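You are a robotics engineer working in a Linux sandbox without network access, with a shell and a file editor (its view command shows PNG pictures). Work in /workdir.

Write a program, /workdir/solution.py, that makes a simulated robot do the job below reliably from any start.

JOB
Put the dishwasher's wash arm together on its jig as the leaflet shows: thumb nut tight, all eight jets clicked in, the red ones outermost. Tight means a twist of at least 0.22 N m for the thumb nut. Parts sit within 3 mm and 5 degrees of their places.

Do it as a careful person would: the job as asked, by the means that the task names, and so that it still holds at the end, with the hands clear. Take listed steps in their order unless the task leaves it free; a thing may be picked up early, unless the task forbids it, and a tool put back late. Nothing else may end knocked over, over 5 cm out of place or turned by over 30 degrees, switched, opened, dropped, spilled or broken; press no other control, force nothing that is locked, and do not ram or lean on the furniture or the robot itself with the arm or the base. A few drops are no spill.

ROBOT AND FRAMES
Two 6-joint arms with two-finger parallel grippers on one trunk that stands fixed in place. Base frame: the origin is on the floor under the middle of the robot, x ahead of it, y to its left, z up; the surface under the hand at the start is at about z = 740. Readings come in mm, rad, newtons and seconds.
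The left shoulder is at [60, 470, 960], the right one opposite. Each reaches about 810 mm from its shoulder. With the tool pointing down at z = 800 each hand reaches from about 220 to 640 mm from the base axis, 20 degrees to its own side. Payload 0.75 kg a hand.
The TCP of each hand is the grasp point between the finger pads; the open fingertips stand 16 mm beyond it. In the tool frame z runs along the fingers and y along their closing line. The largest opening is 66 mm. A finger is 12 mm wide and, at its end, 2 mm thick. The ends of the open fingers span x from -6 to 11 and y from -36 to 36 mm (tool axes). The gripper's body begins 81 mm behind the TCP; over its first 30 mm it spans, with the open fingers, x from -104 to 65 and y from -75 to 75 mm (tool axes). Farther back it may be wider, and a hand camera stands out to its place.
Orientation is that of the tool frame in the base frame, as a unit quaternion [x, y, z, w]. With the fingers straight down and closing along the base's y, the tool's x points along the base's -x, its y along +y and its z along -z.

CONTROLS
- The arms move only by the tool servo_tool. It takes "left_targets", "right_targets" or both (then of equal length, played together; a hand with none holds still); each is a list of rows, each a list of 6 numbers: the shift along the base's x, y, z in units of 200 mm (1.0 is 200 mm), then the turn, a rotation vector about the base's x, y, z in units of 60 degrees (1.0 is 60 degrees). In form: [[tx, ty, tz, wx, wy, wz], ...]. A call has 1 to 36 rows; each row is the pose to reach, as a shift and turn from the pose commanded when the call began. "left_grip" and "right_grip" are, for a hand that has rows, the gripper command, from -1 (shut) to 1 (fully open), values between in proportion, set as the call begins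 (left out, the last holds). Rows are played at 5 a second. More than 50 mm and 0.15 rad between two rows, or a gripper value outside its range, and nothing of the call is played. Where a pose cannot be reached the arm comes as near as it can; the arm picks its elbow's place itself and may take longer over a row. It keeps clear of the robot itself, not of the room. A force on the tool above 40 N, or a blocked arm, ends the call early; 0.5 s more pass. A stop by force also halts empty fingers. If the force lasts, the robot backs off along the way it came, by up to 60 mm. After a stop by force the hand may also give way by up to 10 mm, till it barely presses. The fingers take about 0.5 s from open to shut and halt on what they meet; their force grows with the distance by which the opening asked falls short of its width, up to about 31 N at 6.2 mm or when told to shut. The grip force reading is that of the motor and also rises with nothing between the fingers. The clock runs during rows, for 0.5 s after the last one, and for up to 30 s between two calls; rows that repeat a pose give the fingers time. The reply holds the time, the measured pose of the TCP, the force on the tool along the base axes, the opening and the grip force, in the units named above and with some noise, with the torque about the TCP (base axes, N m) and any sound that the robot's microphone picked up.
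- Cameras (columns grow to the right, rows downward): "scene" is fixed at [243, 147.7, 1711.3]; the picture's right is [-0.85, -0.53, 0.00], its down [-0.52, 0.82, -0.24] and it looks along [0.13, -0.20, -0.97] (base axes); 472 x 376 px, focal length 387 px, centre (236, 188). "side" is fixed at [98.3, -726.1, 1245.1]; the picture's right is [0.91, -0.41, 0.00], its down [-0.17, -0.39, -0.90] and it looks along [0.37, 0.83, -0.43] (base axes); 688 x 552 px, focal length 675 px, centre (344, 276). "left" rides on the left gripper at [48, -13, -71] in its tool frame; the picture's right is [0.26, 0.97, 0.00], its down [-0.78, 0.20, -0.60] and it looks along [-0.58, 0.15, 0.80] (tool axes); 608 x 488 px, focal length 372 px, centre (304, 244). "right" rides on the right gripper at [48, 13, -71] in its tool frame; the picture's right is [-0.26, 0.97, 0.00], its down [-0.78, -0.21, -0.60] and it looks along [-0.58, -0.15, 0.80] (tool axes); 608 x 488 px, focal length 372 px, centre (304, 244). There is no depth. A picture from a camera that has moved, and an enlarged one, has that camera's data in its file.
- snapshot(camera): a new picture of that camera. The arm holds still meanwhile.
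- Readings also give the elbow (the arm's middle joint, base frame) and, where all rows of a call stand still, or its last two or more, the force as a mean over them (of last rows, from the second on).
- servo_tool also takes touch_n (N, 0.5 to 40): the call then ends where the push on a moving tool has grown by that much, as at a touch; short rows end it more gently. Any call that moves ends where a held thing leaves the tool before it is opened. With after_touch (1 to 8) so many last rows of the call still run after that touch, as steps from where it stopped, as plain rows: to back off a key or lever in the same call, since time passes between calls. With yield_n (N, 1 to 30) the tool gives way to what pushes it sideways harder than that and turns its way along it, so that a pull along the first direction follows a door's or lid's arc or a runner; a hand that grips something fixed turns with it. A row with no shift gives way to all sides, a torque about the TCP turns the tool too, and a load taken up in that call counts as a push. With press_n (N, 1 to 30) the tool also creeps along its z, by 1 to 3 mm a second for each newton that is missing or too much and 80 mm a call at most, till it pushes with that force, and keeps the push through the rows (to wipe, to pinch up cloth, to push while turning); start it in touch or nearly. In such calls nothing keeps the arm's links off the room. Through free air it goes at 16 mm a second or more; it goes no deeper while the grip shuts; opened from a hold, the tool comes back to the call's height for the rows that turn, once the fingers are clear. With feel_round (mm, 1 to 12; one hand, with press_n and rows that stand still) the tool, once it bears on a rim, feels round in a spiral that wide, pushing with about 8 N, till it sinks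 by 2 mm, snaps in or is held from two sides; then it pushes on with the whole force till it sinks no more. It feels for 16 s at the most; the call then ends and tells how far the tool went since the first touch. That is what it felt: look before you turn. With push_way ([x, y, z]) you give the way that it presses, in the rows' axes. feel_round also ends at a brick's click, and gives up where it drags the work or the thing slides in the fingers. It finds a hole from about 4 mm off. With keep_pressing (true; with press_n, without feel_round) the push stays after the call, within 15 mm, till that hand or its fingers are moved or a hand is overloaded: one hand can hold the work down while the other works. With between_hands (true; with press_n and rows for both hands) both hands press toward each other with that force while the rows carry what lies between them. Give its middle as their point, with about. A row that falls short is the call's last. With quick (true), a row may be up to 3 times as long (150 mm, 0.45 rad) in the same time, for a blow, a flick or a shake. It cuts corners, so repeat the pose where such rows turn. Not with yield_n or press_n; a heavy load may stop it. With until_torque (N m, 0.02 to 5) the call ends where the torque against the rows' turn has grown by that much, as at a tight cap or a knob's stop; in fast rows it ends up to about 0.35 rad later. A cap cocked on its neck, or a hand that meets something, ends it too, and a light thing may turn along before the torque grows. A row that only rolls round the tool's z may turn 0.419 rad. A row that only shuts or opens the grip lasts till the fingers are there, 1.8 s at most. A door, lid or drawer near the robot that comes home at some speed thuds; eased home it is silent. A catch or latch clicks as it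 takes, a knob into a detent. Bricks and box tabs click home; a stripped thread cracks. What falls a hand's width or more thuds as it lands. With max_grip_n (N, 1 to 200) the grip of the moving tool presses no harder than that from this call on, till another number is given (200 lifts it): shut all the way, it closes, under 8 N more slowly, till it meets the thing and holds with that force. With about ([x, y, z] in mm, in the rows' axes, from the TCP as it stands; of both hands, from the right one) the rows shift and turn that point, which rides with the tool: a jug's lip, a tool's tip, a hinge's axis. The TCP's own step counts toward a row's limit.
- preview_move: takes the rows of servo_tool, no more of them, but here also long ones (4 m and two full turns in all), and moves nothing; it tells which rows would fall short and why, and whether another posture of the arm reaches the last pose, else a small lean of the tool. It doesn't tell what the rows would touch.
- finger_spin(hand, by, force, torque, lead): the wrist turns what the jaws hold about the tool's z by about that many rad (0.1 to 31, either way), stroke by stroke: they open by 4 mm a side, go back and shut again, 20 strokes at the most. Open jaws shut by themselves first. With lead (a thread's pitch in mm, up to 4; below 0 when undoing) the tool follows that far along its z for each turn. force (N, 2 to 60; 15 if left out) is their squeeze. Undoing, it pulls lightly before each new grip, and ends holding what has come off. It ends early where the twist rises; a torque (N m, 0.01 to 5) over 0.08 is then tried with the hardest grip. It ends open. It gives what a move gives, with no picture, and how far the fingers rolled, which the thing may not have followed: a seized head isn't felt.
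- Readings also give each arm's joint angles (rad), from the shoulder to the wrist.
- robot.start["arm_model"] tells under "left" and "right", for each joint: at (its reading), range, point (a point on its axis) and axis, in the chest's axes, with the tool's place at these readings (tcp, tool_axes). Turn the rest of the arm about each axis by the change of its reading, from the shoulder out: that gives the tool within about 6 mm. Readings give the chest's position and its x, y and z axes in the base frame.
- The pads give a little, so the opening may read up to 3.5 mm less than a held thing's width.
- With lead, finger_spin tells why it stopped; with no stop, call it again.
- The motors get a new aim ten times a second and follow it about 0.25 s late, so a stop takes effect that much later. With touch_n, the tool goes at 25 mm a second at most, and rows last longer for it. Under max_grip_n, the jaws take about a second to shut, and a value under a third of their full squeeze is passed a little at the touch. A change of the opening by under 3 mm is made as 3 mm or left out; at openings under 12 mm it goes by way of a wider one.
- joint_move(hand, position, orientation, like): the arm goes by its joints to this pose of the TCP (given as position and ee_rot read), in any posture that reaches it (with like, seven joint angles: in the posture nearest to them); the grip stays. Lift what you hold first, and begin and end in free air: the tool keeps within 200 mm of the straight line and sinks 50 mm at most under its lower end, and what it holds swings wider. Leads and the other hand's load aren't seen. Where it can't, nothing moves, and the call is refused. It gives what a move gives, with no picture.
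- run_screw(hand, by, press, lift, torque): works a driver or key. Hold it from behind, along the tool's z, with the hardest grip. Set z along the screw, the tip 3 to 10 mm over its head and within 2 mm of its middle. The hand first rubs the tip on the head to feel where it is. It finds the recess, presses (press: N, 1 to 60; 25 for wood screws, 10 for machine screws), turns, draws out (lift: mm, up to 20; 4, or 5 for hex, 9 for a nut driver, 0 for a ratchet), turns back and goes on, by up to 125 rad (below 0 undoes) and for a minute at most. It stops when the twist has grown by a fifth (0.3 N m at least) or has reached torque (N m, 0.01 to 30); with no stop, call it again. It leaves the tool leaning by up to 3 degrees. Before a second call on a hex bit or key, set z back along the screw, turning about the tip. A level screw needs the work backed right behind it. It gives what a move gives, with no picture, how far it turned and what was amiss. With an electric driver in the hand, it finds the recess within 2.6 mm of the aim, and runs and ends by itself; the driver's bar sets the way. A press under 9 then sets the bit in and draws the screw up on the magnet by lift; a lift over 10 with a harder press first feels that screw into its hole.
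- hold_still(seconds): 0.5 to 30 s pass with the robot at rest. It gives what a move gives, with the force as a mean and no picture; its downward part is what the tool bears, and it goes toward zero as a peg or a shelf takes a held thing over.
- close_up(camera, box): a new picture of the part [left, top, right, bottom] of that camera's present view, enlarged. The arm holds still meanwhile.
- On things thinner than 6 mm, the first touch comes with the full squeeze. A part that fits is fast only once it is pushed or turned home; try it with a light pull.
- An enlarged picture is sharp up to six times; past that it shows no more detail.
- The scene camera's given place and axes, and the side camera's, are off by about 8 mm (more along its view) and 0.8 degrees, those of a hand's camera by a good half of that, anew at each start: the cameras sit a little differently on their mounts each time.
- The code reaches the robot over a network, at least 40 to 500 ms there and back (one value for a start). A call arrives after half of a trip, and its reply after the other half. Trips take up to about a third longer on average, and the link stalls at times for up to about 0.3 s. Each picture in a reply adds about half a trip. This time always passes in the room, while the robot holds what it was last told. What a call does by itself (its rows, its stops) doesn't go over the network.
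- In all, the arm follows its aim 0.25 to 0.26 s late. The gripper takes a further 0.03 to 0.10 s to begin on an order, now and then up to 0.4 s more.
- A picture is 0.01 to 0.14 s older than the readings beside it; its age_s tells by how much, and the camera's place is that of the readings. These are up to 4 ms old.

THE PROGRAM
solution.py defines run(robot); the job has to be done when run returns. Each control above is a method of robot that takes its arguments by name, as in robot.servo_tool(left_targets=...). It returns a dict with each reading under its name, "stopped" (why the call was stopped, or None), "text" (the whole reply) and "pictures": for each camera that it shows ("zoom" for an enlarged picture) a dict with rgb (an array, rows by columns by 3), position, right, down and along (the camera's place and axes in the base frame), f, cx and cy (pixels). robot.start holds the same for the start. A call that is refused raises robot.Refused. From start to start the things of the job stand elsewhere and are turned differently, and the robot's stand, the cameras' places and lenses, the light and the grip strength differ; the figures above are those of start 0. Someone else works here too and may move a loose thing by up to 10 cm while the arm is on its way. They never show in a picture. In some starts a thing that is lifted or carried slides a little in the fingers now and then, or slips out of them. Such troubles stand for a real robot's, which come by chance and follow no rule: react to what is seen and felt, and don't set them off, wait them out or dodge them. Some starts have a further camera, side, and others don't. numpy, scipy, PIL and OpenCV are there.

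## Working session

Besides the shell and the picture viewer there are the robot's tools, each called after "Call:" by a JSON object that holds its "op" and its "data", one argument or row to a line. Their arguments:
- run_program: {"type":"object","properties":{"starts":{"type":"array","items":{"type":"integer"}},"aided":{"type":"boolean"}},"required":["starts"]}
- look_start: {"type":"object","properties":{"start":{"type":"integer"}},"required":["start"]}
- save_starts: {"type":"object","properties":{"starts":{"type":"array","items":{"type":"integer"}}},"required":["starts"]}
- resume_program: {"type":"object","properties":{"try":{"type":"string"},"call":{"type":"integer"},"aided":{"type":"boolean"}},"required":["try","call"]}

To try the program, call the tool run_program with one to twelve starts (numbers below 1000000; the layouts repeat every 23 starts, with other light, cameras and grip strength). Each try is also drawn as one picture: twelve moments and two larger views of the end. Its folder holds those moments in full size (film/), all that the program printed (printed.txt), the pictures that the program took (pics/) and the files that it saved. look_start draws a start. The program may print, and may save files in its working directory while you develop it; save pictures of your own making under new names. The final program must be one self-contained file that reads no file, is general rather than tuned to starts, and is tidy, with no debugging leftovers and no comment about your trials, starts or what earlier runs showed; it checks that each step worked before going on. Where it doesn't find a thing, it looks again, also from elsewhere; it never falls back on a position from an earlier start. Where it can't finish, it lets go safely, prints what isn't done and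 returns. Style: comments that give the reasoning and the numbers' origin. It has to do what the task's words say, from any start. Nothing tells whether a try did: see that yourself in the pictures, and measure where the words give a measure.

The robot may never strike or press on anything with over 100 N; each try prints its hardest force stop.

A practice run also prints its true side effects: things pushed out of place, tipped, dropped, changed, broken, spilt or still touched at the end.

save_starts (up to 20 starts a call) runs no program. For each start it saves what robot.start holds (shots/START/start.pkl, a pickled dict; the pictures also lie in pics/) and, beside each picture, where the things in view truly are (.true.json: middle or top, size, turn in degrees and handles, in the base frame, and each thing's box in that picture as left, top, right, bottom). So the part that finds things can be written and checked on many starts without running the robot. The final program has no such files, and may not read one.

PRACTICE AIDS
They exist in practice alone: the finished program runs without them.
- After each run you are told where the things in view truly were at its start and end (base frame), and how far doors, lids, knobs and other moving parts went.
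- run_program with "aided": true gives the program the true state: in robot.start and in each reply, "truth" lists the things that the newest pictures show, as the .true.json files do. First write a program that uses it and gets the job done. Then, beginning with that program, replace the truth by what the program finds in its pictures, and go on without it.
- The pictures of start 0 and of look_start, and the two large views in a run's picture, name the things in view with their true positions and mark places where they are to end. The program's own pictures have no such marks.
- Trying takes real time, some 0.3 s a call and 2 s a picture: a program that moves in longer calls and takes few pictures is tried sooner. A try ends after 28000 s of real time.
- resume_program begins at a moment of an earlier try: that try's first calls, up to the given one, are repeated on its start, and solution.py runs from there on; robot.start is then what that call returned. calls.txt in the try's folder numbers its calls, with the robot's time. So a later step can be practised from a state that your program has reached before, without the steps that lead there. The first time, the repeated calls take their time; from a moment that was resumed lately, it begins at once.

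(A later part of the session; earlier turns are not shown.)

```bash
cd /workdir; cat src/p5_survey.py src/p6_bench.py
```

```text
# ---------------------------------------------------------------- finding the things

TABLE = 741.0          # the mat's level in the map; the calibration takes up any difference
AREA = ((190, 790), (-400, 540))       # x and y of the bench as far as either arm could work on it


def mosaic(robot, camera, area, mm_per_px=0.7):
    """One sharp picture of an area of the bench, put together from enlargements of a fixed camera."""
    whole = View(robot.start["pictures"][camera])
    (x0, x1), (y0, y1) = area
    grid = np.array([[x, y, TABLE + z] for x in np.linspace(x0, x1, 25) for y in np.linspace(y0, y1, 25) for z in (0, 60)])
    uv = whole.project(grid[whole.shows(grid, 0)]) + 0.5
    zoom = float(np.clip(np.linalg.norm(grid.mean(0) - whole.T[:3, 3]) / whole.f / mm_per_px, 1, 6))
    low, high, tile = uv.min(0), uv.max(0), whole.size / zoom
    size = np.ceil((high - low) * zoom).astype(int)
    centre = (whole.centre + 0.5 - low) * zoom
    total, weight = np.zeros((*size[::-1], 3), np.float32), np.zeros(size[::-1], np.float32)
    # Tiles overlap a little and fade into each other, so that their seams make no edges.
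    fade = np.outer(*(np.minimum(np.minimum(np.arange(n), np.arange(n)[::-1]), 12) for n in whole.size[::-1]))
    counts = np.maximum(1, np.ceil((high - low) / tile / 0.95)).astype(int)
    for i, j in np.ndindex(*counts):
        middle = low + (np.array([i, j]) + 0.5) * (high - low) / counts
        if not (np.abs(uv - middle) < tile / 2).all(1).any():
            continue
        corner = np.clip(middle - tile / 2, 0, whole.size - tile)
        part = robot.close_up(camera=camera, box=np.r_[corner, corner + tile].tolist())["pictures"]["zoom"]
        k = zoom * whole.f / part["f"]
        M = np.column_stack([k * np.eye(2), centre - 0.5 - k * (np.array([part["cx"], part["cy"]]) - 0.5)])
        share = cv2.warpAffine(fade.astype(np.float32), M, tuple(size))
        total += share[..., None] * cv2.warpAffine(part["rgb"], M, tuple(size), flags=cv2.INTER_CUBIC,
                                                    borderMode=cv2.BORDER_REPLICATE)
        weight += share
    rgb = (total / np.maximum(weight, 1e-6)[..., None]).round().astype(np.uint8)
    return View({**robot.start["pictures"][camera], "rgb": rgb, "f": zoom * whole.f, "cx": centre[0], "cy": centre[1]})


def colour_mask(view, kind):
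    """Where the picture has this kind's colour. Ratios bear up under any light; 12 quiets dark grain."""
    r, g, b = np.moveaxis(cv2.GaussianBlur(view.rgb.astype(np.float32), (0, 0), 1.0) + 12, 2, 0)
    if kind == "blue jet":
        return (b > 1.28 * g) & (b > 1.5 * r)
    if kind in ("red jet", "tray"):
        return (r > 1.75 * g) & (r > 1.75 * b)
    if kind == "thumb nut":
        return (r > 1.6 * b) & (g > 1.35 * b) & (r > g)
    if kind == "mat":
        return (g > 1.12 * r) & (g > b)
    return np.maximum(np.maximum(r, g), b) < 1.45 * np.minimum(np.minimum(r, g), b)


def silhouette(view, things, box=None):
    """Which pixels (of the box left, top, right, bottom) the things cover."""
    left, top, right, bottom = (0, 0, *view.size) if box is None else box
    out = np.zeros((bottom - top, right - left), np.uint8)
    for thing in things:
        for corners in thing.shape.hulls:
            uv = np.clip(view.project(apply(thing.T, corners)) - [left, top], -4000, 4000)
            cv2.fillConvexPoly(out, cv2.convexHull(np.round(16 * uv).astype(np.int32)), 1, shift=4)
    return out > 0


def colour_share(view, thing, mask, others=()):
    """How much of what the view shows of the thing has the mask's colour, and how many pixels that is."""
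    uv = view.project(apply(thing.T, thing.shape.corners))
    box = np.r_[np.clip(uv.min(0), 0, view.size - 2), np.clip(uv.max(0) + 1, 1, view.size)].astype(int)
    box[2:] = np.maximum(box[2:], box[:2] + 1)
    shown = silhouette(view, [thing], box) & ~silhouette(view, others, box)
    return mask[box[1]:box[3], box[0]:box[2]][shown].sum() / max(shown.sum(), 1), int(shown.sum())


def level_grid(area, level):
    """Points a mm apart over an area at a height above the bench; x runs along the rows."""
    x, y = np.meshgrid(np.arange(*area[0], 1.0), np.arange(*area[1], 1.0))
    return np.dstack([x, y, np.full_like(x, TABLE + level)])


def find_patch(view, kind, area, level):
    """The mat or the tray: the rectangle round the largest patch of its colour, or None."""
    points = level_grid(area, level)
    mask = view.pixels(colour_mask(view, kind).astype(np.uint8), view.project(points)) * view.shows(points)
    mask = cv2.morphologyEx(mask, cv2.MORPH_CLOSE, np.ones((5, 5)))
    mask = cv2.morphologyEx(mask, cv2.MORPH_OPEN, np.ones((25, 25)))        # drops what is as small as a jet
    outlines = cv2.findContours(mask, cv2.RETR_EXTERNAL, cv2.CHAIN_APPROX_SIMPLE)[0]
    if not outlines:
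        return None
    largest = max(outlines, key=cv2.contourArea)
    middle, (length, width), yaw = cv2.minAreaRect(np.vstack(outlines) if kind == "mat" else largest)
    return Thing(kind, pose(np.r_[points[0, 0, :2] + middle, TABLE], turn((yaw + 90 * (width > length)) * DEG * UP)))


def outline_matches(view, kind, area, level, yaws, count):
    """Poses on the bench at which the edges that this kind has at that level best match the picture."""
    points = level_grid(area, level)
    field = direction_field(view.pixels(view.image, view.project(points)), 2, 0.8)
    field *= view.shows(points[::2, ::2])[:field.shape[0], :field.shape[1], None]
    E = SHAPES[kind].edges
    E = E[(np.abs(E[:, 2] - level) < 2.5) & (np.abs(E[:, 5]) < 0.1)]
    best, turns = np.full(field.shape[:2], -1, np.float32), np.zeros(field.shape[:2])
    for yaw in yaws:
        R = turn(yaw * UP)
        at = (E[:, :3] @ R.T)[:, :2] / 2
        half = np.ceil(np.abs(at).max(0)).astype(int)
        template = direction_template(at + half, np.cross(UP, E[:, 3:6] @ R.T), 2 * half[::-1] + 1, 1 / len(E))
        padded = cv2.copyMakeBorder(field, half[1], half[1], half[0], half[0], cv2.BORDER_CONSTANT)
        score = cv2.matchTemplate(padded, template, cv2.TM_CCORR)
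        turns[score > best], best = yaw, np.maximum(score, best)
    found = []
    for _ in range(count):
        u, v = cv2.minMaxLoc(best)[3]
        found.append(pose(points[2 * v, 2 * u] + [0.5, 0.5, -level], turn(turns[v, u] * UP)))
        cv2.circle(best, (u, v), 4, -1, -1)
    return found


# For each kind: the level of its plainest edges, and the turns (degrees) to try.
SEARCHES = {"jig": (6, np.arange(0, 180, 2)), "drainer": (16, np.arange(0, 180, 3)),
            "wash arm": (BAR, np.arange(0, 180, 1.5)), "thumb nut": (18, [0]), "bush": (FLANGE, [0]),
            "thrust ring": (RING_HEIGHT, [0])}
ROUND, JETS = ("bush", "thrust ring", "thumb nut"), {"blue jet": 6, "red jet": 2}


def level_under(point, things):
    """Height of what a small thing would rest on there: the jig's plate, the drainer or the bench."""
    for thing in things:
        height = {"jig": 6, "drainer": 16}.get(thing.kind)
        if height and thing.distance(np.r_[point[:2], TABLE + 3]) < 2:
            return TABLE + height
    return TABLE


def find_thing(view, kind, area, known, masks=()):
    """The likeliest thing of this kind that isn't one of the known ones, or None."""
    level, yaws = SEARCHES[kind]
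    mask, brightness = colour_mask(view, kind), view.rgb.mean(2)
    # Ring and bush have no hue; the one is darker than the bench as a whole, the other lighter.
    mask &= {"thrust ring": brightness < np.median(brightness), "bush": brightness > np.median(brightness)}.get(kind, True)
    best, best_score = None, 0.5
    for T in outline_matches(view, kind, area, level, np.array(yaws) * DEG, 12 if kind in ROUND else 3):
        if kind in ROUND:
            floor = level_under(T[:3, 3], known)
            T[:3, 3] = view.on_level(view.project(T[:3, 3] + level * UP), floor + level) - level * UP
        thing = Thing(kind, T)
        if any(t.distance(thing.p + (level + 1) * UP) < 0 for t in known):
            continue
        score, count = fit({view: [thing]}, {thing: loose(4, 0.03)}, (4, 3) + FINE, known, masks)[0][thing]
        if kind in ROUND:
            score *= min(1, colour_share(view, thing, mask, masks)[0] / 0.6)
        if count > 15 and score > best_score:
            best, best_score = thing, score
    return best


def lying(kind, point, yaw):
    return Thing(kind, pose(point, axes_along(heading(yaw))))


def jet_freedom(jet, shift=2.0):
    """Likely errors of a jet that lies or stands on something; it may also rest aslant on an edge."""
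    basis = np.zeros((6, 5))
    basis[:3, :3], basis[3:, 3:] = np.diag([shift, shift, 0.5]), jet.T[:3, :2] * [0.2, 0.05]
    return basis


def find_jets(view, kind, area, known, masks=()):
    """All jets of this colour but the known ones, the thickest patch of colour first."""
    mask = colour_mask(view, kind)
    same = [t for t in known if t.kind == kind or (kind, t.kind) == ("red jet", "tray")]
    mask &= ~cv2.dilate(silhouette(view, same).astype(np.uint8), np.ones((7, 7))).astype(bool)
    mask = cv2.morphologyEx(mask.astype(np.uint8), cv2.MORPH_CLOSE, np.ones((3, 3)))
    # Glare and the nozzle leave holes in the colour.
    cv2.drawContours(mask, cv2.findContours(mask, cv2.RETR_EXTERNAL, cv2.CHAIN_APPROX_SIMPLE)[0], -1, 1, cv2.FILLED)
    found = []
    for _ in range(40):
        _, radius, _, peak = cv2.minMaxLoc(cv2.distanceTransform(mask, cv2.DIST_L2, 5))
        if radius < 4:
            break
        floor = level_under(view.on_level(peak, TABLE + 13.5), known)
        centre = view.on_level(peak, floor + JET_RADIUS)
        px_per_mm = view.f / max((centre - view.T[:3, 3]) @ view.T[:3, 2], 1)
        jet = None
        if 4.5 < radius / px_per_mm < 11.5 and all(low < c < high for c, (low, high) in zip(centre, area)):
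            guesses = [lying(kind, centre + shift * heading(yaw), yaw)
                       for yaw in np.arange(24) * np.pi / 12 for shift in (-3, 0, 3)]
            for way, height in ((UP, -JET_END), (-UP, JET_TIP), (UP, -JET_SHOULDER)):
                guesses.append(Thing(kind, pose(view.on_level(peak, floor + height), axes_along(way))))
            jet = best_jet(view, guesses, mask > 0, known + found, masks)
        if jet:
            found.append(jet)
            mask[cv2.dilate(silhouette(view, [jet]).astype(np.uint8), np.ones((5, 5))) > 0] = 0
        cv2.circle(mask, peak, int(radius) + 2, 0, -1)
    return found


def best_jet(view, guesses, mask, others, masks):
    """Refines the guesses that cover the most colour and the least else; returns the best, or None."""
    def cover(jet):
        share, count = colour_share(view, jet, mask)
        return count * (share - 0.45)

    best, best_score = None, 0.0
    guesses = sorted(guesses, key=cover, reverse=True)
    tried = []
    for jet in guesses:
        if len(tried) == 3:
            break
        if all(angle_between(jet.axis, axis) > 0.9 for axis in tried):
            tried.append(jet.axis)
            support = fit({view: [jet]}, {jet: jet_freedom(jet)}, FINE, others, masks)[0][jet][0]
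            score = cover(jet) * (1 + support)
            if score > best_score and support > 0.5 and colour_share(view, jet, mask, masks)[0] > 0.55:
                best, best_score = jet, score
    return best


# ---------------------------------------------------------------- the map of the bench

class Bench:
    """Where everything is. The first survey sets the frame; the arms are calibrated against it."""

    def __init__(self, robot):
        self.robot, self.things, self.scene_camera, self.area = robot, [], None, AREA
        self.failures = []                 # tool poses at which something went wrong
        self.doubted = []                  # places at which a thing seemed to be missing

    def all(self, *kinds, fitted=None):
        return [t for t in self.things if t.kind in kinds and fitted in (None, t.fitted)]

    def one(self, kind):
        if not self.all(kind):
            raise Trouble(f"the {kind} isn't in sight")
        return self.all(kind)[0]

    def doubt(self, thing):
        """Whether this is the first time that the thing seems to be missing from that place."""
        self.doubted.append(thing.p)
        return all(np.linalg.norm(p - thing.p) > 5 for p in self.doubted[:-1])

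    def freedom(self, thing, shift):
        """Likely errors of a thing's place in the map, for fit; None for what can't have moved."""
        if thing.kind == "jig":
            return None
        if thing.kind in JETS and not thing.fitted:
            return jet_freedom(thing, shift)
        if thing.kind in JETS:
            return loose(0.2, 0, 0.01, shift)
        if thing.kind in ROUND:
            return loose(shift, 0, 0.02, 0.4)
        return loose(shift, shift / 150, 0.002, 0.3)

    def survey(self, likely=(), view=None):
        """Finds all loose things anew with the scene camera. The arms have to be out of its way.

        likely lists (kind, goals, rises) to try first: up on the jig a thing shows beside its true place."""
        view = view or mosaic(self.robot, "scene", self.area)
        first = self.scene_camera is None
        if first:
            mat = find_patch(view, "mat", AREA, 0)
            if not mat:
                raise Trouble("the mat isn't in sight")
            fit({view: [mat]}, {mat: loose(3, 0.01)}, (4, 3) + FINE)
            # Parts lie on the mat or close by; beyond it stand the leaflet and the next station.
            corners = apply(mat.T, mat.shape.corners)
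            self.area = np.column_stack([corners.min(0)[:2] - [40, 40], corners.max(0)[:2] + [45, 190]])
            self.things = [mat]
        else:
            view.T = self.scene_camera
        before = self.things
        self.things = [t for t in before if t.fitted or t.kind in ("mat", "jig")]
        self.things += filter(None, [find_patch(view, "tray", self.area + [[-60, 0], [0, 120]], 20)])
        for kind, goals, rises in likely:
            self.things += filter(None, [self.find_in_place(view, kind, goals, rises)])
        self.search(view, before)
        if first:
            # The known sizes and the level bench correct the camera's height and tilt, and so the map's scale.
            free = {t: jet_freedom(t, 20) if t.kind in JETS else loose(20, 0.03) for t in self.things}
            fit({view: self.things}, {**free, (view,): np.diag([8, 8, 15, 0.014, 0.014, 0.014])})
            self.scene_camera = view.T

    def search(self, view, before=(), masks=()):
        """Adds to the map what it lacks and the view shows; before are places worth trying first."""
        for kind in SEARCHES:
            for old in [t for t in before if t.kind == kind and not self.all(kind)]:
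                if fit({view: [old]}, {old: self.freedom(old, 1)}, FINE, self.things, masks)[0][old][0] > 0.7:
                    self.things.append(old)
            if not self.all(kind):
                self.things += filter(None, [find_thing(view, kind, self.area, self.things, masks)])
        for kind, count in JETS.items():
            mask = colour_mask(view, kind)
            for old in [t for t in before if t.kind == kind and not t.fitted][:count - len(self.all(kind))]:
                # A hand's camera may have seen it better than this one can: it stays as mapped if it is still there.
                trial = old.moved(old.T)
                if (fit({view: [trial]}, {trial: loose(0.7)}, FINE, self.things)[0][trial][0] > 0.65
                        and colour_share(view, trial, mask)[0] > 0.8 and all(t.distance(old.p) > 4 for t in self.all(*JETS))):
                    self.things.append(old)
            self.things += find_jets(view, kind, self.area, self.things, masks)[:count - len(self.all(kind))]

    def find_in_place(self, view, kind, goals, rises, masks=()):
        """A thing of this kind that sits in one of these places, or is stuck so far over it; else None."""
        best, best_score, mask = None, 0.55, colour_mask(view, kind)
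        for thing in (Thing(kind, shifted(goal, rise * UP)) for rise in rises for goal in goals):
            share, count = fit({view: [thing]}, {thing: loose(0.4, 0.004, 0.015, 1.5)}, (4,) + FINE, self.things, masks)[0][thing]
            share *= min(1, colour_share(view, thing, mask, masks)[0] / 0.5)
            if count > 15 and share > best_score:
                best, best_score = thing, share
            if best_score > 0.72:
                break
        log('in place', kind, best_score, best and best.p - goals[0][:3, 3], best and angle_between(best.axis, UP) / DEG, view=view, things=[best] if best else [], masks=masks)
        return best

    def look(self, arm, focus=None):
        """Takes a picture with the hand's camera, learns from it where the hand truly is, and, with a
        thing in focus, where that thing is. Returns the view and each thing's support in it."""
        view, q, expected = arm.view(), arm.q, arm.T
        masks, nominal = arm.masks(), view.T
        things = [t for t in self.things if t is not arm.held]
        poses, results = {t: t.T for t in things}, []
        for attempt in range(3):
            basis = np.linalg.cholesky(arm.calibration.doubt(q))
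            basis[:3] += np.cross(basis[3:].T, nominal[:3, 3] - expected[:3, 3]).T
            # How far, as an angle at the camera, the bench may be from where it is expected in the picture.
            depth = nominal[2, 3] - TABLE + 50
            unsure = np.linalg.norm(basis[3:]) + np.linalg.norm(basis[:3]) / depth
            view.T = nominal
            starts = [nominal] if unsure < 0.03 else rough_camera_poses(view, things, masks, min(2 * unsure, 0.2))
            if results and unsure > 0.1:
                # Near things alone may agree under a wrong pose: swing the best one so far round them.
                best = max(results, key=lambda r: r[0])[1]
                starts = [turned_about(best, apply(best, depth * UP), s * attempt * 0.04 * best[:3, k])
                          for s in (-1, 1) for k in range(3)]
            for view.T in starts or [nominal]:
                free = {t: self.freedom(t, 2.0 if t is focus else 0.2 if t.fitted else 0.7) for t in things}
                free = {(view,): basis, **{t: b for t, b in free.items() if b is not None}}
                support, doubts = fit({view: things}, free, FINE if unsure < 0.008 else WIDE, masks=masks)
                share, count = np.array(list(support.values())).T
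                results.append(((share * count).sum() / (count.sum() + 20), view.T, doubts[view, ], support,
                                {t: t.T for t in things}))
                for t in things:
                    t.T = poses[t]
            score, view.T, doubt, support, seen = max(results, key=lambda r: r[0])
            log('look', arm.hand, 'unsure %.3f score %.2f' % (unsure, score), step_between(expected, view.T @ inverse(arm.mount)) * [1, 1, 1, 57, 57, 57], view=view, things=[t.moved(seen[t]) for t in things] if seen else [], masks=masks)
            if score > (0.5 if unsure < 0.1 else 0.6):
                break
            if unsure < 0.03 and sum(n for t, (_, n) in support.items() if t is not focus) < 90:
                view.T = nominal           # too little of the bench is in view to learn from
                return view, support
            arm.calibration.loosen(0.15 * (attempt + 1))
        else:
            raise Trouble(f"the {arm.hand} hand's picture doesn't match the map")
        actual = view.T @ inverse(arm.mount)
        shift = np.eye(6)
        shift[:3, 3:] = np.cross(np.eye(3), actual[:3, 3] - view.T[:3, 3]).T
        arm.calibration.learn(q, step_between(expected, actual), shift @ doubt @ shift.T)
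        if focus:
            focus.T = seen[focus]
        return view, support

    # --- room for the hand

    def clearance(self, T, gap, skip=(), held=None, reach=0.0, standin=None):
        """Least distance (mm) between the hand at T and everything else; its body counts 6 mm larger.

        held are further points in the tool frame, standin a further thing; up to x = reach there is room."""
        finger = FINGER_SKIN + [0, gap / 2, 0]
        parts = [finger, finger * [1, -1, 1], BODY_SKIN] + ([] if held is None else [held])
        points = apply(T, np.vstack(parts))
        extra = np.repeat([0, 0, 6, 0][:len(parts)], [len(p) for p in parts])
        height = points[:, 2] - TABLE
        (_, far), (_, left) = self.area
        # A fingertip may brush the bench. The leaflet leans back from the mat's far edge by over 15 degrees;
        # the next station's parts are under 180 mm high.
        room = np.minimum.reduce([3 * height - 2 * extra, max(far - 45, reach) + 0.27 * height - points[:, 0],
                                  np.maximum(left - 20 - points[:, 1], height - 180)])
        least = (room - extra).min()
        low = height < 140
        points, extra = points[low], extra[low]
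        for thing in [t for t in self.things if t not in skip and t.kind != "mat"] + ([standin] if standin else []):
            local = apply(inverse(thing.T), points)
            near = ((local > thing.shape.low - 25) & (local < thing.shape.high + 25)).all(1)
            if near.any():
                least = min(least, (thing.distance(points[near]) - extra[near]).min())
        return least
```

```bash
cd /workdir; cat src/p7_plan.py src/p8_moves.py
```

```text
# ---------------------------------------------------------------- choosing how to hold and where to go

GOOD, BEARABLE = 4.5, 16.0             # costs of plans: one to take as it is, the worst to take at all


class Hold:
    """A way to hold a thing: the tool's z and y and the point between the fingers, in the thing's frame.

    The fingers' inner faces converge, so they grip with their ends; these reach depth past the point.
    width is the least that they close to on it, span what they have to pass on the way down."""

    def __init__(self, point, depth, z, y, width, cost, final=True, span=None):
        R = axes_along(z, y)
        self.in_hand = inverse(pose(point - R @ [FINGER_X, 0, 16 - depth], R))
        self.width, self.span, self.cost = width, span or width, cost
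        self.final = final                 # the thing can be fitted in this hold

    def become(self, in_hand):
        """This hold, as it has turned out."""
        hold = copy.copy(self)
        hold.in_hand = in_hand
        return hold


def slanted(lean):
    return np.array([np.sin(lean * DEG), 0, -np.cos(lean * DEG)])


def round_holds(height, width, turns=(0,)):
    """Holds on an upright cylinder, from above or leaning."""
    return [Hold(height * UP, 3 - lean / 30, R @ slanted(lean), s * R @ Y_AXIS, width, (lean / 35) ** 2)
            for lean in range(0, 56, 5) for s in (-1, 1) for R in [turn(a * DEG * UP) for a in turns]]


# A lying jet taken at 45 degrees from its tip's side stands upright once the hand leans 45 degrees the other
# way. The other holds only serve to lay it out for that: round the head, or end to end.
JET_HOLDS = ([Hold(2 * UP, 2.5, slanted(45), -Y_AXIS, 2 * JET_RADIUS, 0.0)]
             + [Hold(0 * UP, 3, slanted(90 + lean), s * Y_AXIS, 2 * JET_RADIUS, abs(lean) / 90, False)
                for lean in range(-45, 46, 15) for s in (-1, 1)]
             + [Hold(-2.5 * UP, 3, X_AXIS, s * UP, JET_TIP - JET_END, 2.0, False) for s in (-1, 1)])
HOLDS = {"bush": round_holds(19, 18), "thrust ring": round_holds(7.5, 32), "thumb nut": round_holds(13.5, 34),
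         "wash arm": round_holds(25, 31.6, range(0, 180, 15)), "blue jet": JET_HOLDS, "red jet": JET_HOLDS}


def odd_holds(bench, arms, jet):
    """The best of many random pinches, askew or on the stem, for a jet in a corner or at the end of the reach.

    Leaning by 53 degrees, the hand's camera just clears the bench."""
    random, skin, rated = np.random.default_rng(len(bench.failures)), jet.shape.skin(2), []
    for _ in range(40000):
        yaw, tilt, lean = random.uniform(-1, 1, 3) * [180, 20, 53] * DEG
        R = about(2, yaw) @ about(0, tilt) @ about(1, lean) @ np.diag([-1, 1, -1])
        point = random.choice([0, 0, 3, -3, JET_END + 3.5]) * UP
        tool = pose(apply(jet.T, point) - R @ [FINGER_X, 0, 13], R)
        slack, arm = max(((a.kinematics.slack(a.calibration.rough_joints(tool)), a) for a in arms), key=lambda s: s[0])
        if slack < 0.03:
            continue
        _, y, z = axes = R.T @ jet.T[:3, :3]
        across = np.array([p[1] for p in (skin - point) @ axes.T if abs(p[0]) < 7 and p[2] < 3])
        # Askew between the fingers it may turn or slip out; even then it has come out of its corner.
        hold = Hold(point + y * (across.max() + across.min()) / 2, 3, z, y, 9, 2.2 + 4 * abs(y[2]) * np.hypot(*y[:2]),
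                    False, np.ptp(across))
        room = bench.clearance(jet.T @ inverse(hold.in_hand), hold.span + 7, [jet], reach=jet.p[0] + 25, standin=jet)
        rated.append((hold.cost + 0.3 / (slack + 0.05) + 6 * R[2, 1] ** 2 + 3 / max(room, 1e-3) ** 1.5, hold))
        if len(rated) > 2500:
            break
    return [hold for _, hold in sorted(rated, key=lambda r: r[0])[:12]]


def alike(kind):
    """The turns about its own z that leave a thing as it is."""
    return np.array([pose(R=about(2, a * DEG)) for a in range(0, 360, 180 if kind == "wash arm" else 15)])


class Stand:
    """Where a thing is taken or set down: its pose T, the tool's pose, the opening to come or go with
    and the room that the hand has there."""

    def __init__(self, cost=np.inf, T=None, tool=None, gap=None, room=0.0):
        self.cost, self.T, self.tool, self.gap, self.room = cost, T, tool, gap, room


def back_off(tool):
    """The pose from which the hand's camera has a close view of what the fingers are about to meet."""
    return shifted(tool, 22 * UP - 20 * tool[:3, 2])


def lookout(arm, tool, point):
    """A pose farther back, from which the camera looks down on the point and sees its surroundings."""
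    z = tool[:3, 2]
    # With the camera on the lower side of a leaning hand the view is nearly level: straighten up for it.
    pitch = unit(np.cross(z, -UP)) * max(0, -0.7 * tool[2, 0])
    for share in (1, 0.7, 0.4, 0):
        T = turned_about(shifted(tool, 22 * UP - 55 * z), point, share * pitch)
        q = arm.joints_for(T)
        if arm.kinematics.slack(q) > 0.03 and arm.kinematics.deck_room(q) > 0:
            return T
    return shifted(back_off(tool), 20 * UP)


def best_stand(bench, arm, hold, thing, places, limit, near=None, charges=0.0):
    """The best way for this arm to have the thing at one of these poses in this hold, if it costs under limit.

    near is a tool pose from which it shouldn't turn far; charges are further costs, one for each place."""
    turns = alike(thing.kind)
    poses = (np.array(places)[:, None] @ turns).reshape(-1, 4, 4)
    tools = poses @ inverse(hold.in_hand)
    q = arm.calibration.rough_joints(tools)
    slack = arm.kinematics.slack(q)
    # Near a joint's end there is no room for corrections; a rolled forearm yields to the side;
    # a level closing line grips most evenly.
    costs = (0.3 / (np.abs(slack) + 0.05) + 0.1 * q[:, 3] ** 2 + 6 * tools[:, 2, 1] ** 2
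             + np.repeat(np.broadcast_to(charges, len(places)), len(turns)))
    costs[(slack < 0.03) | ((tools[:, 2, :3] @ BODY_CORNERS.T).min(1) + tools[:, 2, 3] < TABLE + 6)] = np.inf
    if near is not None:
        costs += 3 * (3 - np.einsum("nij,ij->n", tools[:, :3, :3], near[:3, :3]))
    for failed in bench.failures:              # what went wrong once is better tried another way
        costs += 1.5 * (np.linalg.norm(tools[:, :3] - failed[:3], axis=1) < [0.35, 0.35, 0.35, 12]).all(1)
    best = Stand(limit)
    for i in np.argsort(costs):
        if costs[i] >= best.cost:
            break
        costs[i] += 12 / max(arm.kinematics.deck_room(q[i]), 1e-3) ** 1.2
        for side in (7, 4.5, 2.5) if costs[i] < best.cost else ():
            gap, reach = hold.span + 2 * side, poses[i, 0, 3] + 25
            room = bench.clearance(tools[i], gap, [thing], reach=reach, standin=thing.moved(poses[i]))
            cost = costs[i] + 3 / max(room, 1e-3) ** 1.5
            if cost < best.cost and all(bench.clearance(way, gap, [thing], reach=reach) > min(room, 1)
                                        for way in (shifted(tools[i], 12 * UP), back_off(tools[i]))):
                best = Stand(cost, poses[i], tools[i], gap, room)
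            if room > side - 1.5 or room < -6:
                break
    return best if best.T is not None else Stand()


class Plan:
    def __init__(self, arm, thing, hold, pick, place):
        self.arm, self.thing, self.hold, self.pick, self.place = arm, thing, hold, pick, place
        self.cost = hold.cost + pick.cost + place.cost


def best_plan(bench, arms, things, holds, places, limit, charges=0.0):
    """The cheapest way to bring one of the things to one of the poses, or None; with no poses, to take one."""
    best = None
    for hold, arm in itertools.product(sorted(holds, key=lambda h: h.cost), arms):
        room = (best.cost if best else limit) - hold.cost
        if room < np.min(charges) + 0.2:
            break
        pick, thing = min(((best_stand(bench, arm, hold, t, [t.T], room - np.min(charges)), t) for t in things),
                          key=lambda option: option[0].cost)
        if pick.T is not None:
            place = best_stand(bench, arm, hold, thing, places, room - pick.cost, charges=charges) if places else Stand(0)
            if pick.cost + place.cost < room:
                best = Plan(arm, thing, hold, pick, place)
    return best


def fitting_plan(bench, arms, things, goals, limit):
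    return best_plan(bench, arms, things, [h for h in HOLDS[things[0].kind] if h.final], goals, limit)


def free_spots(bench, thing, also=()):
    """Points on the mat with room round them, the roomiest and nearest to both shoulders first."""
    mat = bench.one("mat")
    points = apply(mat.T, [[x, y, 0] for x in range(-220, 221, 20) for y in range(-150, 151, 20)])
    room = np.min([t.distance(points + z * UP) for t in [*bench.things, *also] for z in (3, 45)
                   if t is not thing and t is not mat], axis=0)
    shoulder = np.hypot(points[:, 0] - 60, np.abs(points[:, 1]) - 470)
    # From 330 to 560 mm off a shoulder the hand can point straight down as well as lean.
    worth = np.minimum(room, 55) - 0.3 * np.maximum(np.abs(shoulder - 445) - 115, 0) - 0.3 * np.maximum(320 - points[:, 0], 0)
    spots = []
    for i in np.argsort(-worth):
        if room[i] > 28 and all(np.linalg.norm(points[i] - s) > 45 for s in spots):
            spots.append(points[i])
    return spots[:10]


def resting_poses(thing, spot):
    """Ways for the thing to rest at this spot."""
    if thing.kind not in JETS:
        return [pose(spot)]
    return [lying(thing.kind, spot + JET_RADIUS * UP, yaw * DEG).T for yaw in range(0, 360, 30)]


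def restaging_plan(bench, arms, things, goals, later):
    """A plan to lay one of the things where it can be taken well for a goal, once the bench is as in later.

    Its cost counts the onward plan's, too. At a higher charge any roomy spot will do as a first stage."""
    thing, places, charges = things[0], [], []
    now = thing.T
    for spot in free_spots(bench, thing, later.things):
        for thing.T in resting_poses(thing, spot):
            onward = fitting_plan(later, arms, [thing], goals, GOOD)
            if onward or min(np.linalg.norm(t.p - spot) for t in things[1:] + [thing.moved(now)]) > 60:
                places.append(thing.T)
                charges.append(onward.cost if onward else GOOD + 2)
        thing.T = now
    if not places:
        return None
    best = best_plan(bench, arms, things, HOLDS[thing.kind], places, 2 * BEARABLE, charges)
    for jet in things if thing.kind in JETS else ():
        if not best or best.hold.cost + best.pick.cost > GOOD + 0.5:
            holds = odd_holds(bench, arms, jet)
            best = best_plan(bench, arms, [jet], holds, places, best.cost if best else 3 * BEARABLE, charges) or best
    return best


def pushing_plan(bench, arms, bar, goals):
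    """A plan to push the wash arm along by one end, to where its boss can be taken. Its pick and place
    are where the fingers begin and end."""
    best, now, others = None, bar.T, [t for t in bench.things if t is not bar and t.kind != "mat"]
    tips = Thing("fingertips", pose(), Shape().box((0, 0.1), (0, 0.1), (0, 0.1)))
    for way in (-1, 1):
        for length in (45, 70, 100):
            bar.T = now @ pose(way * length * X_AXIS)
            if min(t.distance(apply(bar.T, bar.shape.skin(8))).min() for t in others) < 4:
                break
            onward, back = fitting_plan(bench, arms, [bar], goals, BEARABLE), (now - bar.T)[:3, 3]
            tips.T = bar.T @ pose(way * (bar.shape.low[0] - 14) * X_AXIS)
            plan = onward and best_plan(bench, arms, [tips], round_holds(9, 0), [], BEARABLE)
            if plan and all(bench.clearance(shifted(plan.pick.tool, share * back), 0, [bar], reach=bar.p[0] + 25) > 2
                            for share in np.linspace(0, 1, 8)):
                plan.pick, plan.place = Stand(tool=shifted(plan.pick.tool, back)), plan.pick
                plan.thing, plan.cost = bar, plan.cost / 2 + onward.cost
                best = plan if not best or plan.cost < best.cost else best
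    bar.T = now
    return best
# ---------------------------------------------------------------- taking, carrying and setting down

class Hands:
    """The two arms at the bench. One works at a time; the other rests folded in front of the trunk."""

    def __init__(self, robot):
        self.bench = Bench(robot)
        self.arms = [Arm(robot, hand) for hand in ("left", "right")]

    def way(self, arm, T=None, q=None):
        """Joint angles up from here, across with room to spare and down to pose T (or on to the angles q)."""
        held = apply(arm.in_hand, arm.held.shape.skin(8)) if arm.held else None
        here = arm.T
        for height in (60, 100, 130, 170, 220):
            up, over = (shifted(P, max(TABLE + height - P[2, 3], 0) * UP) for P in (here, here if T is None else T))
            path = arm.line(here, up, 25) if up[2, 3] > here[2, 3] else [arm.q]
            across = arm.sweep(path[-1], arm.nearest_joints(over) if q is None else q)
            spare = 12 + 2 * np.sqrt(np.trace(arm.calibration.doubt(across[-1])[:3, :3]))
            checked = across + [(a + b) / 2 for a, b in zip(across, across[1:])]
            if not self.bench.things or all(
                    self.bench.clearance(arm.pose_at(c), arm.gap, [arm.held], held, max(up[0, 3], over[0, 3]) + 40)
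                    > min(spare, 0.2 * height) and arm.kinematics.deck_room(c) > 0 for c in checked):
                break
        return path + across + (arm.line(over, T, 20) if T is not None and over[2, 3] > T[2, 3] else [])

    def park(self, arm):
        if not arm.parked:
            bearing = -1.5 if arm.hand == "left" else 1.5
            arm.follow(self.way(arm, q=np.array([bearing, -0.1, 1.6, 0, 1.64, 0])))
            arm.parked = True

    def travel(self, arm, T):
        for other in self.arms:
            if other is not arm:
                self.park(other)
        arm.parked = False
        if np.sqrt(np.trace(arm.calibration.doubt(arm.joints_for(T))[:3, :3])) > 3 and T[2, 3] < TABLE + 120:
            arm.follow(self.way(arm, shifted(T, (TABLE + 120 - T[2, 3]) * UP)))
            self.bench.look(arm)
        arm.follow(self.way(arm, T))

    def survey(self, likely=()):
        for arm in self.arms:
            self.park(arm)
        self.bench.survey(likely)

    def outlooks(self, arm, point):
        """Poses that look toward a point from three sides, from high enough for an arm that is still 30 mm off."""
        shoulder = arm.kinematics.shoulder
        bearing, far = np.arctan2(*(point - shoulder)[1::-1]), np.hypot(*(point - shoulder)[:2])
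        place = np.r_[shoulder[:2], TABLE] + min(far - 40, 560) * heading(bearing)
        for height, lean, aside, roll in ((220, 20, 0, 0), (160, 35, 30, 60), (160, 35, -30, -60)):
            z = np.sin(lean * DEG) * heading(bearing + aside * DEG) - np.cos(lean * DEG) * UP
            yield pose(place + height * UP, axes_along(z, heading(bearing + (aside + 90) * DEG)) @ turn(roll * DEG * UP))

    def calibrate(self, arm):
        outlooks = list(self.outlooks(arm, self.bench.one("jig").p))
        for T in outlooks:                     # against another background the fingers may stand out better
            if arm.mount_support < 0.88:
                self.travel(arm, T)
                arm.find_mount()
        if arm.mount_support < 0.6:
            raise Trouble(f"the {arm.hand} fingers aren't seen clearly")
        for T in outlooks:
            self.travel(arm, T)
            self.bench.look(arm)
        arm.calibrated = True

    def locate(self, arm, thing):
        """Looks down on a thing that is about to be taken, and at whether the rest is still as mapped."""
        view, support = self.bench.look(arm, thing)
        share, count = support.pop(thing)
        log('locate', thing.kind, share, count, [(t.kind, round(s, 2), n) for t, (s, n) in support.items() if s < 0.45 and n > 15])
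        for other, (agreeing, shown) in support.items():
            if agreeing < 0.2 and shown > 40 and not other.fitted and self.bench.doubt(other):
                raise Trouble(f"the {other.kind} has been moved")
        if thing.kind in JETS:
            # From afar a jet may have been taken the wrong way round, and it may have rolled since.
            others, masks = [t for t in self.bench.things if t is not thing], arm.masks()
            guesses = [thing.moved(thing.T), thing.moved(thing.T @ pose(-3 * UP, turn(np.pi * Y_AXIS)))]
            if share < 0.7 or best_jet(view, guesses, colour_mask(view, thing.kind), others, masks) is not guesses[0]:
                found = find_jets(view, thing.kind, np.column_stack([thing.p[:2] - 70, thing.p[:2] + 70]), others, masks)
                if not found:
                    raise Trouble(f"a {thing.kind} isn't where it was")
                log('refound', [step_between(thing.T, t.T)[:3] for t in found], angle_between(thing.axis, found[0].axis) / DEG, view=view, things=found, masks=masks)
                thing.T = min(found, key=lambda t: np.linalg.norm(t.p - thing.p)).T
        elif share < 0.55 or count < 15:
            raise Trouble(f"the {thing.kind} isn't where it was")

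    def see_held(self, arm, view=None):
        """Finds how the thing sits in the fingers, which may have let it slide or swing, or lost it."""
        thing, view = arm.held, view or arm.view()
        if not arm.holds():
            raise Trouble(f"the {thing.kind} isn't in the fingers")
        view.T, fingers = arm.mount, [Thing("fingers", pose(), finger_shape(arm.gap + 1))]
        pivot, results = np.array([FINGER_X, 0, 14]), []
        for swing in (0, 12, -12, 25, -25):
            guess = thing.moved(turned_about(arm.in_hand, pivot, swing * DEG * Y_AXIS))
            turns = np.diag([0.03, 0.1, 0.03])
            basis = np.block([[np.diag([2, 0.4, 2]), np.cross(turns, guess.p - pivot).T], [np.zeros((3, 3)), turns]])
            results.append((fit({view: [guess]}, {guess: basis}, WIDE, masks=fingers)[0][guess][0], guess.T))
            if results[-1][0] > 0.75:
                break
        share, T = max(results, key=lambda r: r[0])
        log('held', thing.kind, [round(r[0], 2) for r in results], step_between(arm.in_hand, T) * [1, 1, 1, 57, 57, 57], view=view, things=[thing.moved(T)], masks=fingers)
        if share > 0.45:
            arm.in_hand = T
        elif arm.hold.final:
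            raise Trouble(f"the {thing.kind} isn't seen in the fingers")

    def pick(self, plan, lift=True):
        arm, thing, hold, stand = plan.arm, plan.thing, plan.hold, plan.pick

        def anew():
            better = best_stand(self.bench, arm, hold, thing, [thing.T], max(2 * plan.pick.cost + 1, GOOD), stand.tool)
            if better.T is None:
                self.bench.failures.append(stand.tool)
                raise Rethink(f"the {thing.kind} can't be taken as it lies")
            return better

        arm.grip(stand.gap, wait=1)
        self.travel(arm, lookout(arm, stand.tool, thing.p))
        self.locate(arm, thing)
        stand = anew()
        arm.move(back_off(stand.tool), 18)
        share, count = self.bench.look(arm, thing)[1][thing]
        log('close', share, count)
        if share < 0.5:
            raise Rethink(f"the {thing.kind} isn't where it was")
        stand = anew()
        if abs(arm.gap - stand.gap) > 2:
            arm.grip(stand.gap)
        arm.move(shifted(stand.tool, (14 if stand.room > 4 else 28) * UP))
        self.bench.failures.append(stand.tool)
        arm.reach(stand.tool, room=stand.room)
        arm.grip(0)
        log('gripped', arm.gap, arm.reading('grasp_force'))
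        arm.held, arm.hold = thing, hold
        # Closing centres the thing between the fingers.
        arm.in_hand = inverse(arm.T) @ stand.T
        arm.in_hand[1, 3] = hold.in_hand[1, 3]
        if lift:
            self.lift(arm)
        self.see_held(arm)
        self.bench.failures.pop()

    def lift(self, arm):
        """Lifts what was taken; a thing that lies partly under another is drawn out first."""
        here, held = arm.T, apply(arm.in_hand, arm.held.shape.skin(4))

        def room(shift):
            way = [shift / 2 + 3 * UP] + [shift + z * UP for z in (4, 14, 26, 40, 55)]
            return min(self.bench.clearance(shifted(here, s), arm.gap, [arm.held], held, here[0, 3] + 40) for s in way)

        out = np.zeros(3)
        if room(out) < 0:
            shifts = [length * heading(a * np.pi / 6) for length in (8, 16, 26, 40) for a in range(12)]
            out = max([out] + shifts, key=lambda s: min(room(s), 3) - 0.03 * np.linalg.norm(s))
            log('way out', out, room(out))
            arm.move(shifted(here, out + 4 * UP), 5)
        arm.move(shifted(here, out + 30 * UP), 8)

    def let_go(self, arm, gap):
        """Opens, notes where the thing is and lifts the fingers off it."""
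        arm.held.T, arm.held, here = arm.T @ arm.in_hand, None, arm.T
        if gap > arm.gap + 7:
            arm.grip(arm.gap + 3.2)            # barely open, the fingers keep a jet from rolling off
        arm.grip(gap, wait=2)
        arm.move(shifted(here, 30 * UP), 8)

    def stand_for_held(self, arm, places, near=None):
        """The best of the places for the held thing as it now sits in the fingers."""
        best = best_stand(self.bench, arm, arm.hold.become(arm.in_hand), arm.held, places, BEARABLE, near)
        if best.T is None:
            raise Trouble(f"the {arm.held.kind} has shifted too far in the fingers")
        return best

    def set_down(self, arm, places, near=None):
        """Lays the held thing down at one of the places."""
        thing, stand = arm.held, self.stand_for_held(arm, places, near)
        self.travel(arm, shifted(stand.tool, 16 * UP))
        self.see_held(arm, self.bench.look(arm)[0])
        stand = self.stand_for_held(arm, [stand.T], stand.tool)
        arm.reach(stand.tool, 1.2, early=8)
        self.let_go(arm, stand.gap)
        thing.T = pose(np.r_[thing.p[:2], stand.T[2, 3]], stand.T[:3, :3])

    def put_aside(self, arm):
        """Gets the hand free without letting anything fall."""
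        if arm.holds():
            thing = arm.held
            spots = [] if thing.kind == "wash arm" else free_spots(self.bench, thing)
            try:
                self.set_down(arm, [T for spot in spots for T in resting_poses(thing, spot)] + [thing.T])
            except Trouble:
                if arm.holds():
                    # It sits askew in the fingers: bring it as near to the mat as the hand can go.
                    tool = pose(np.r_[(spots + [thing.p])[0][:2] - (arm.T @ arm.in_hand - arm.T)[:2, 3], TABLE], arm.T[:3, :3])
                    while self.bench.clearance(tool, arm.gap, [thing], apply(arm.in_hand, thing.shape.corners)) < 3:
                        tool = shifted(tool, UP)
                    self.travel(arm, tool)
        arm.grip(arm.gap + 12)
        arm.held = None
```

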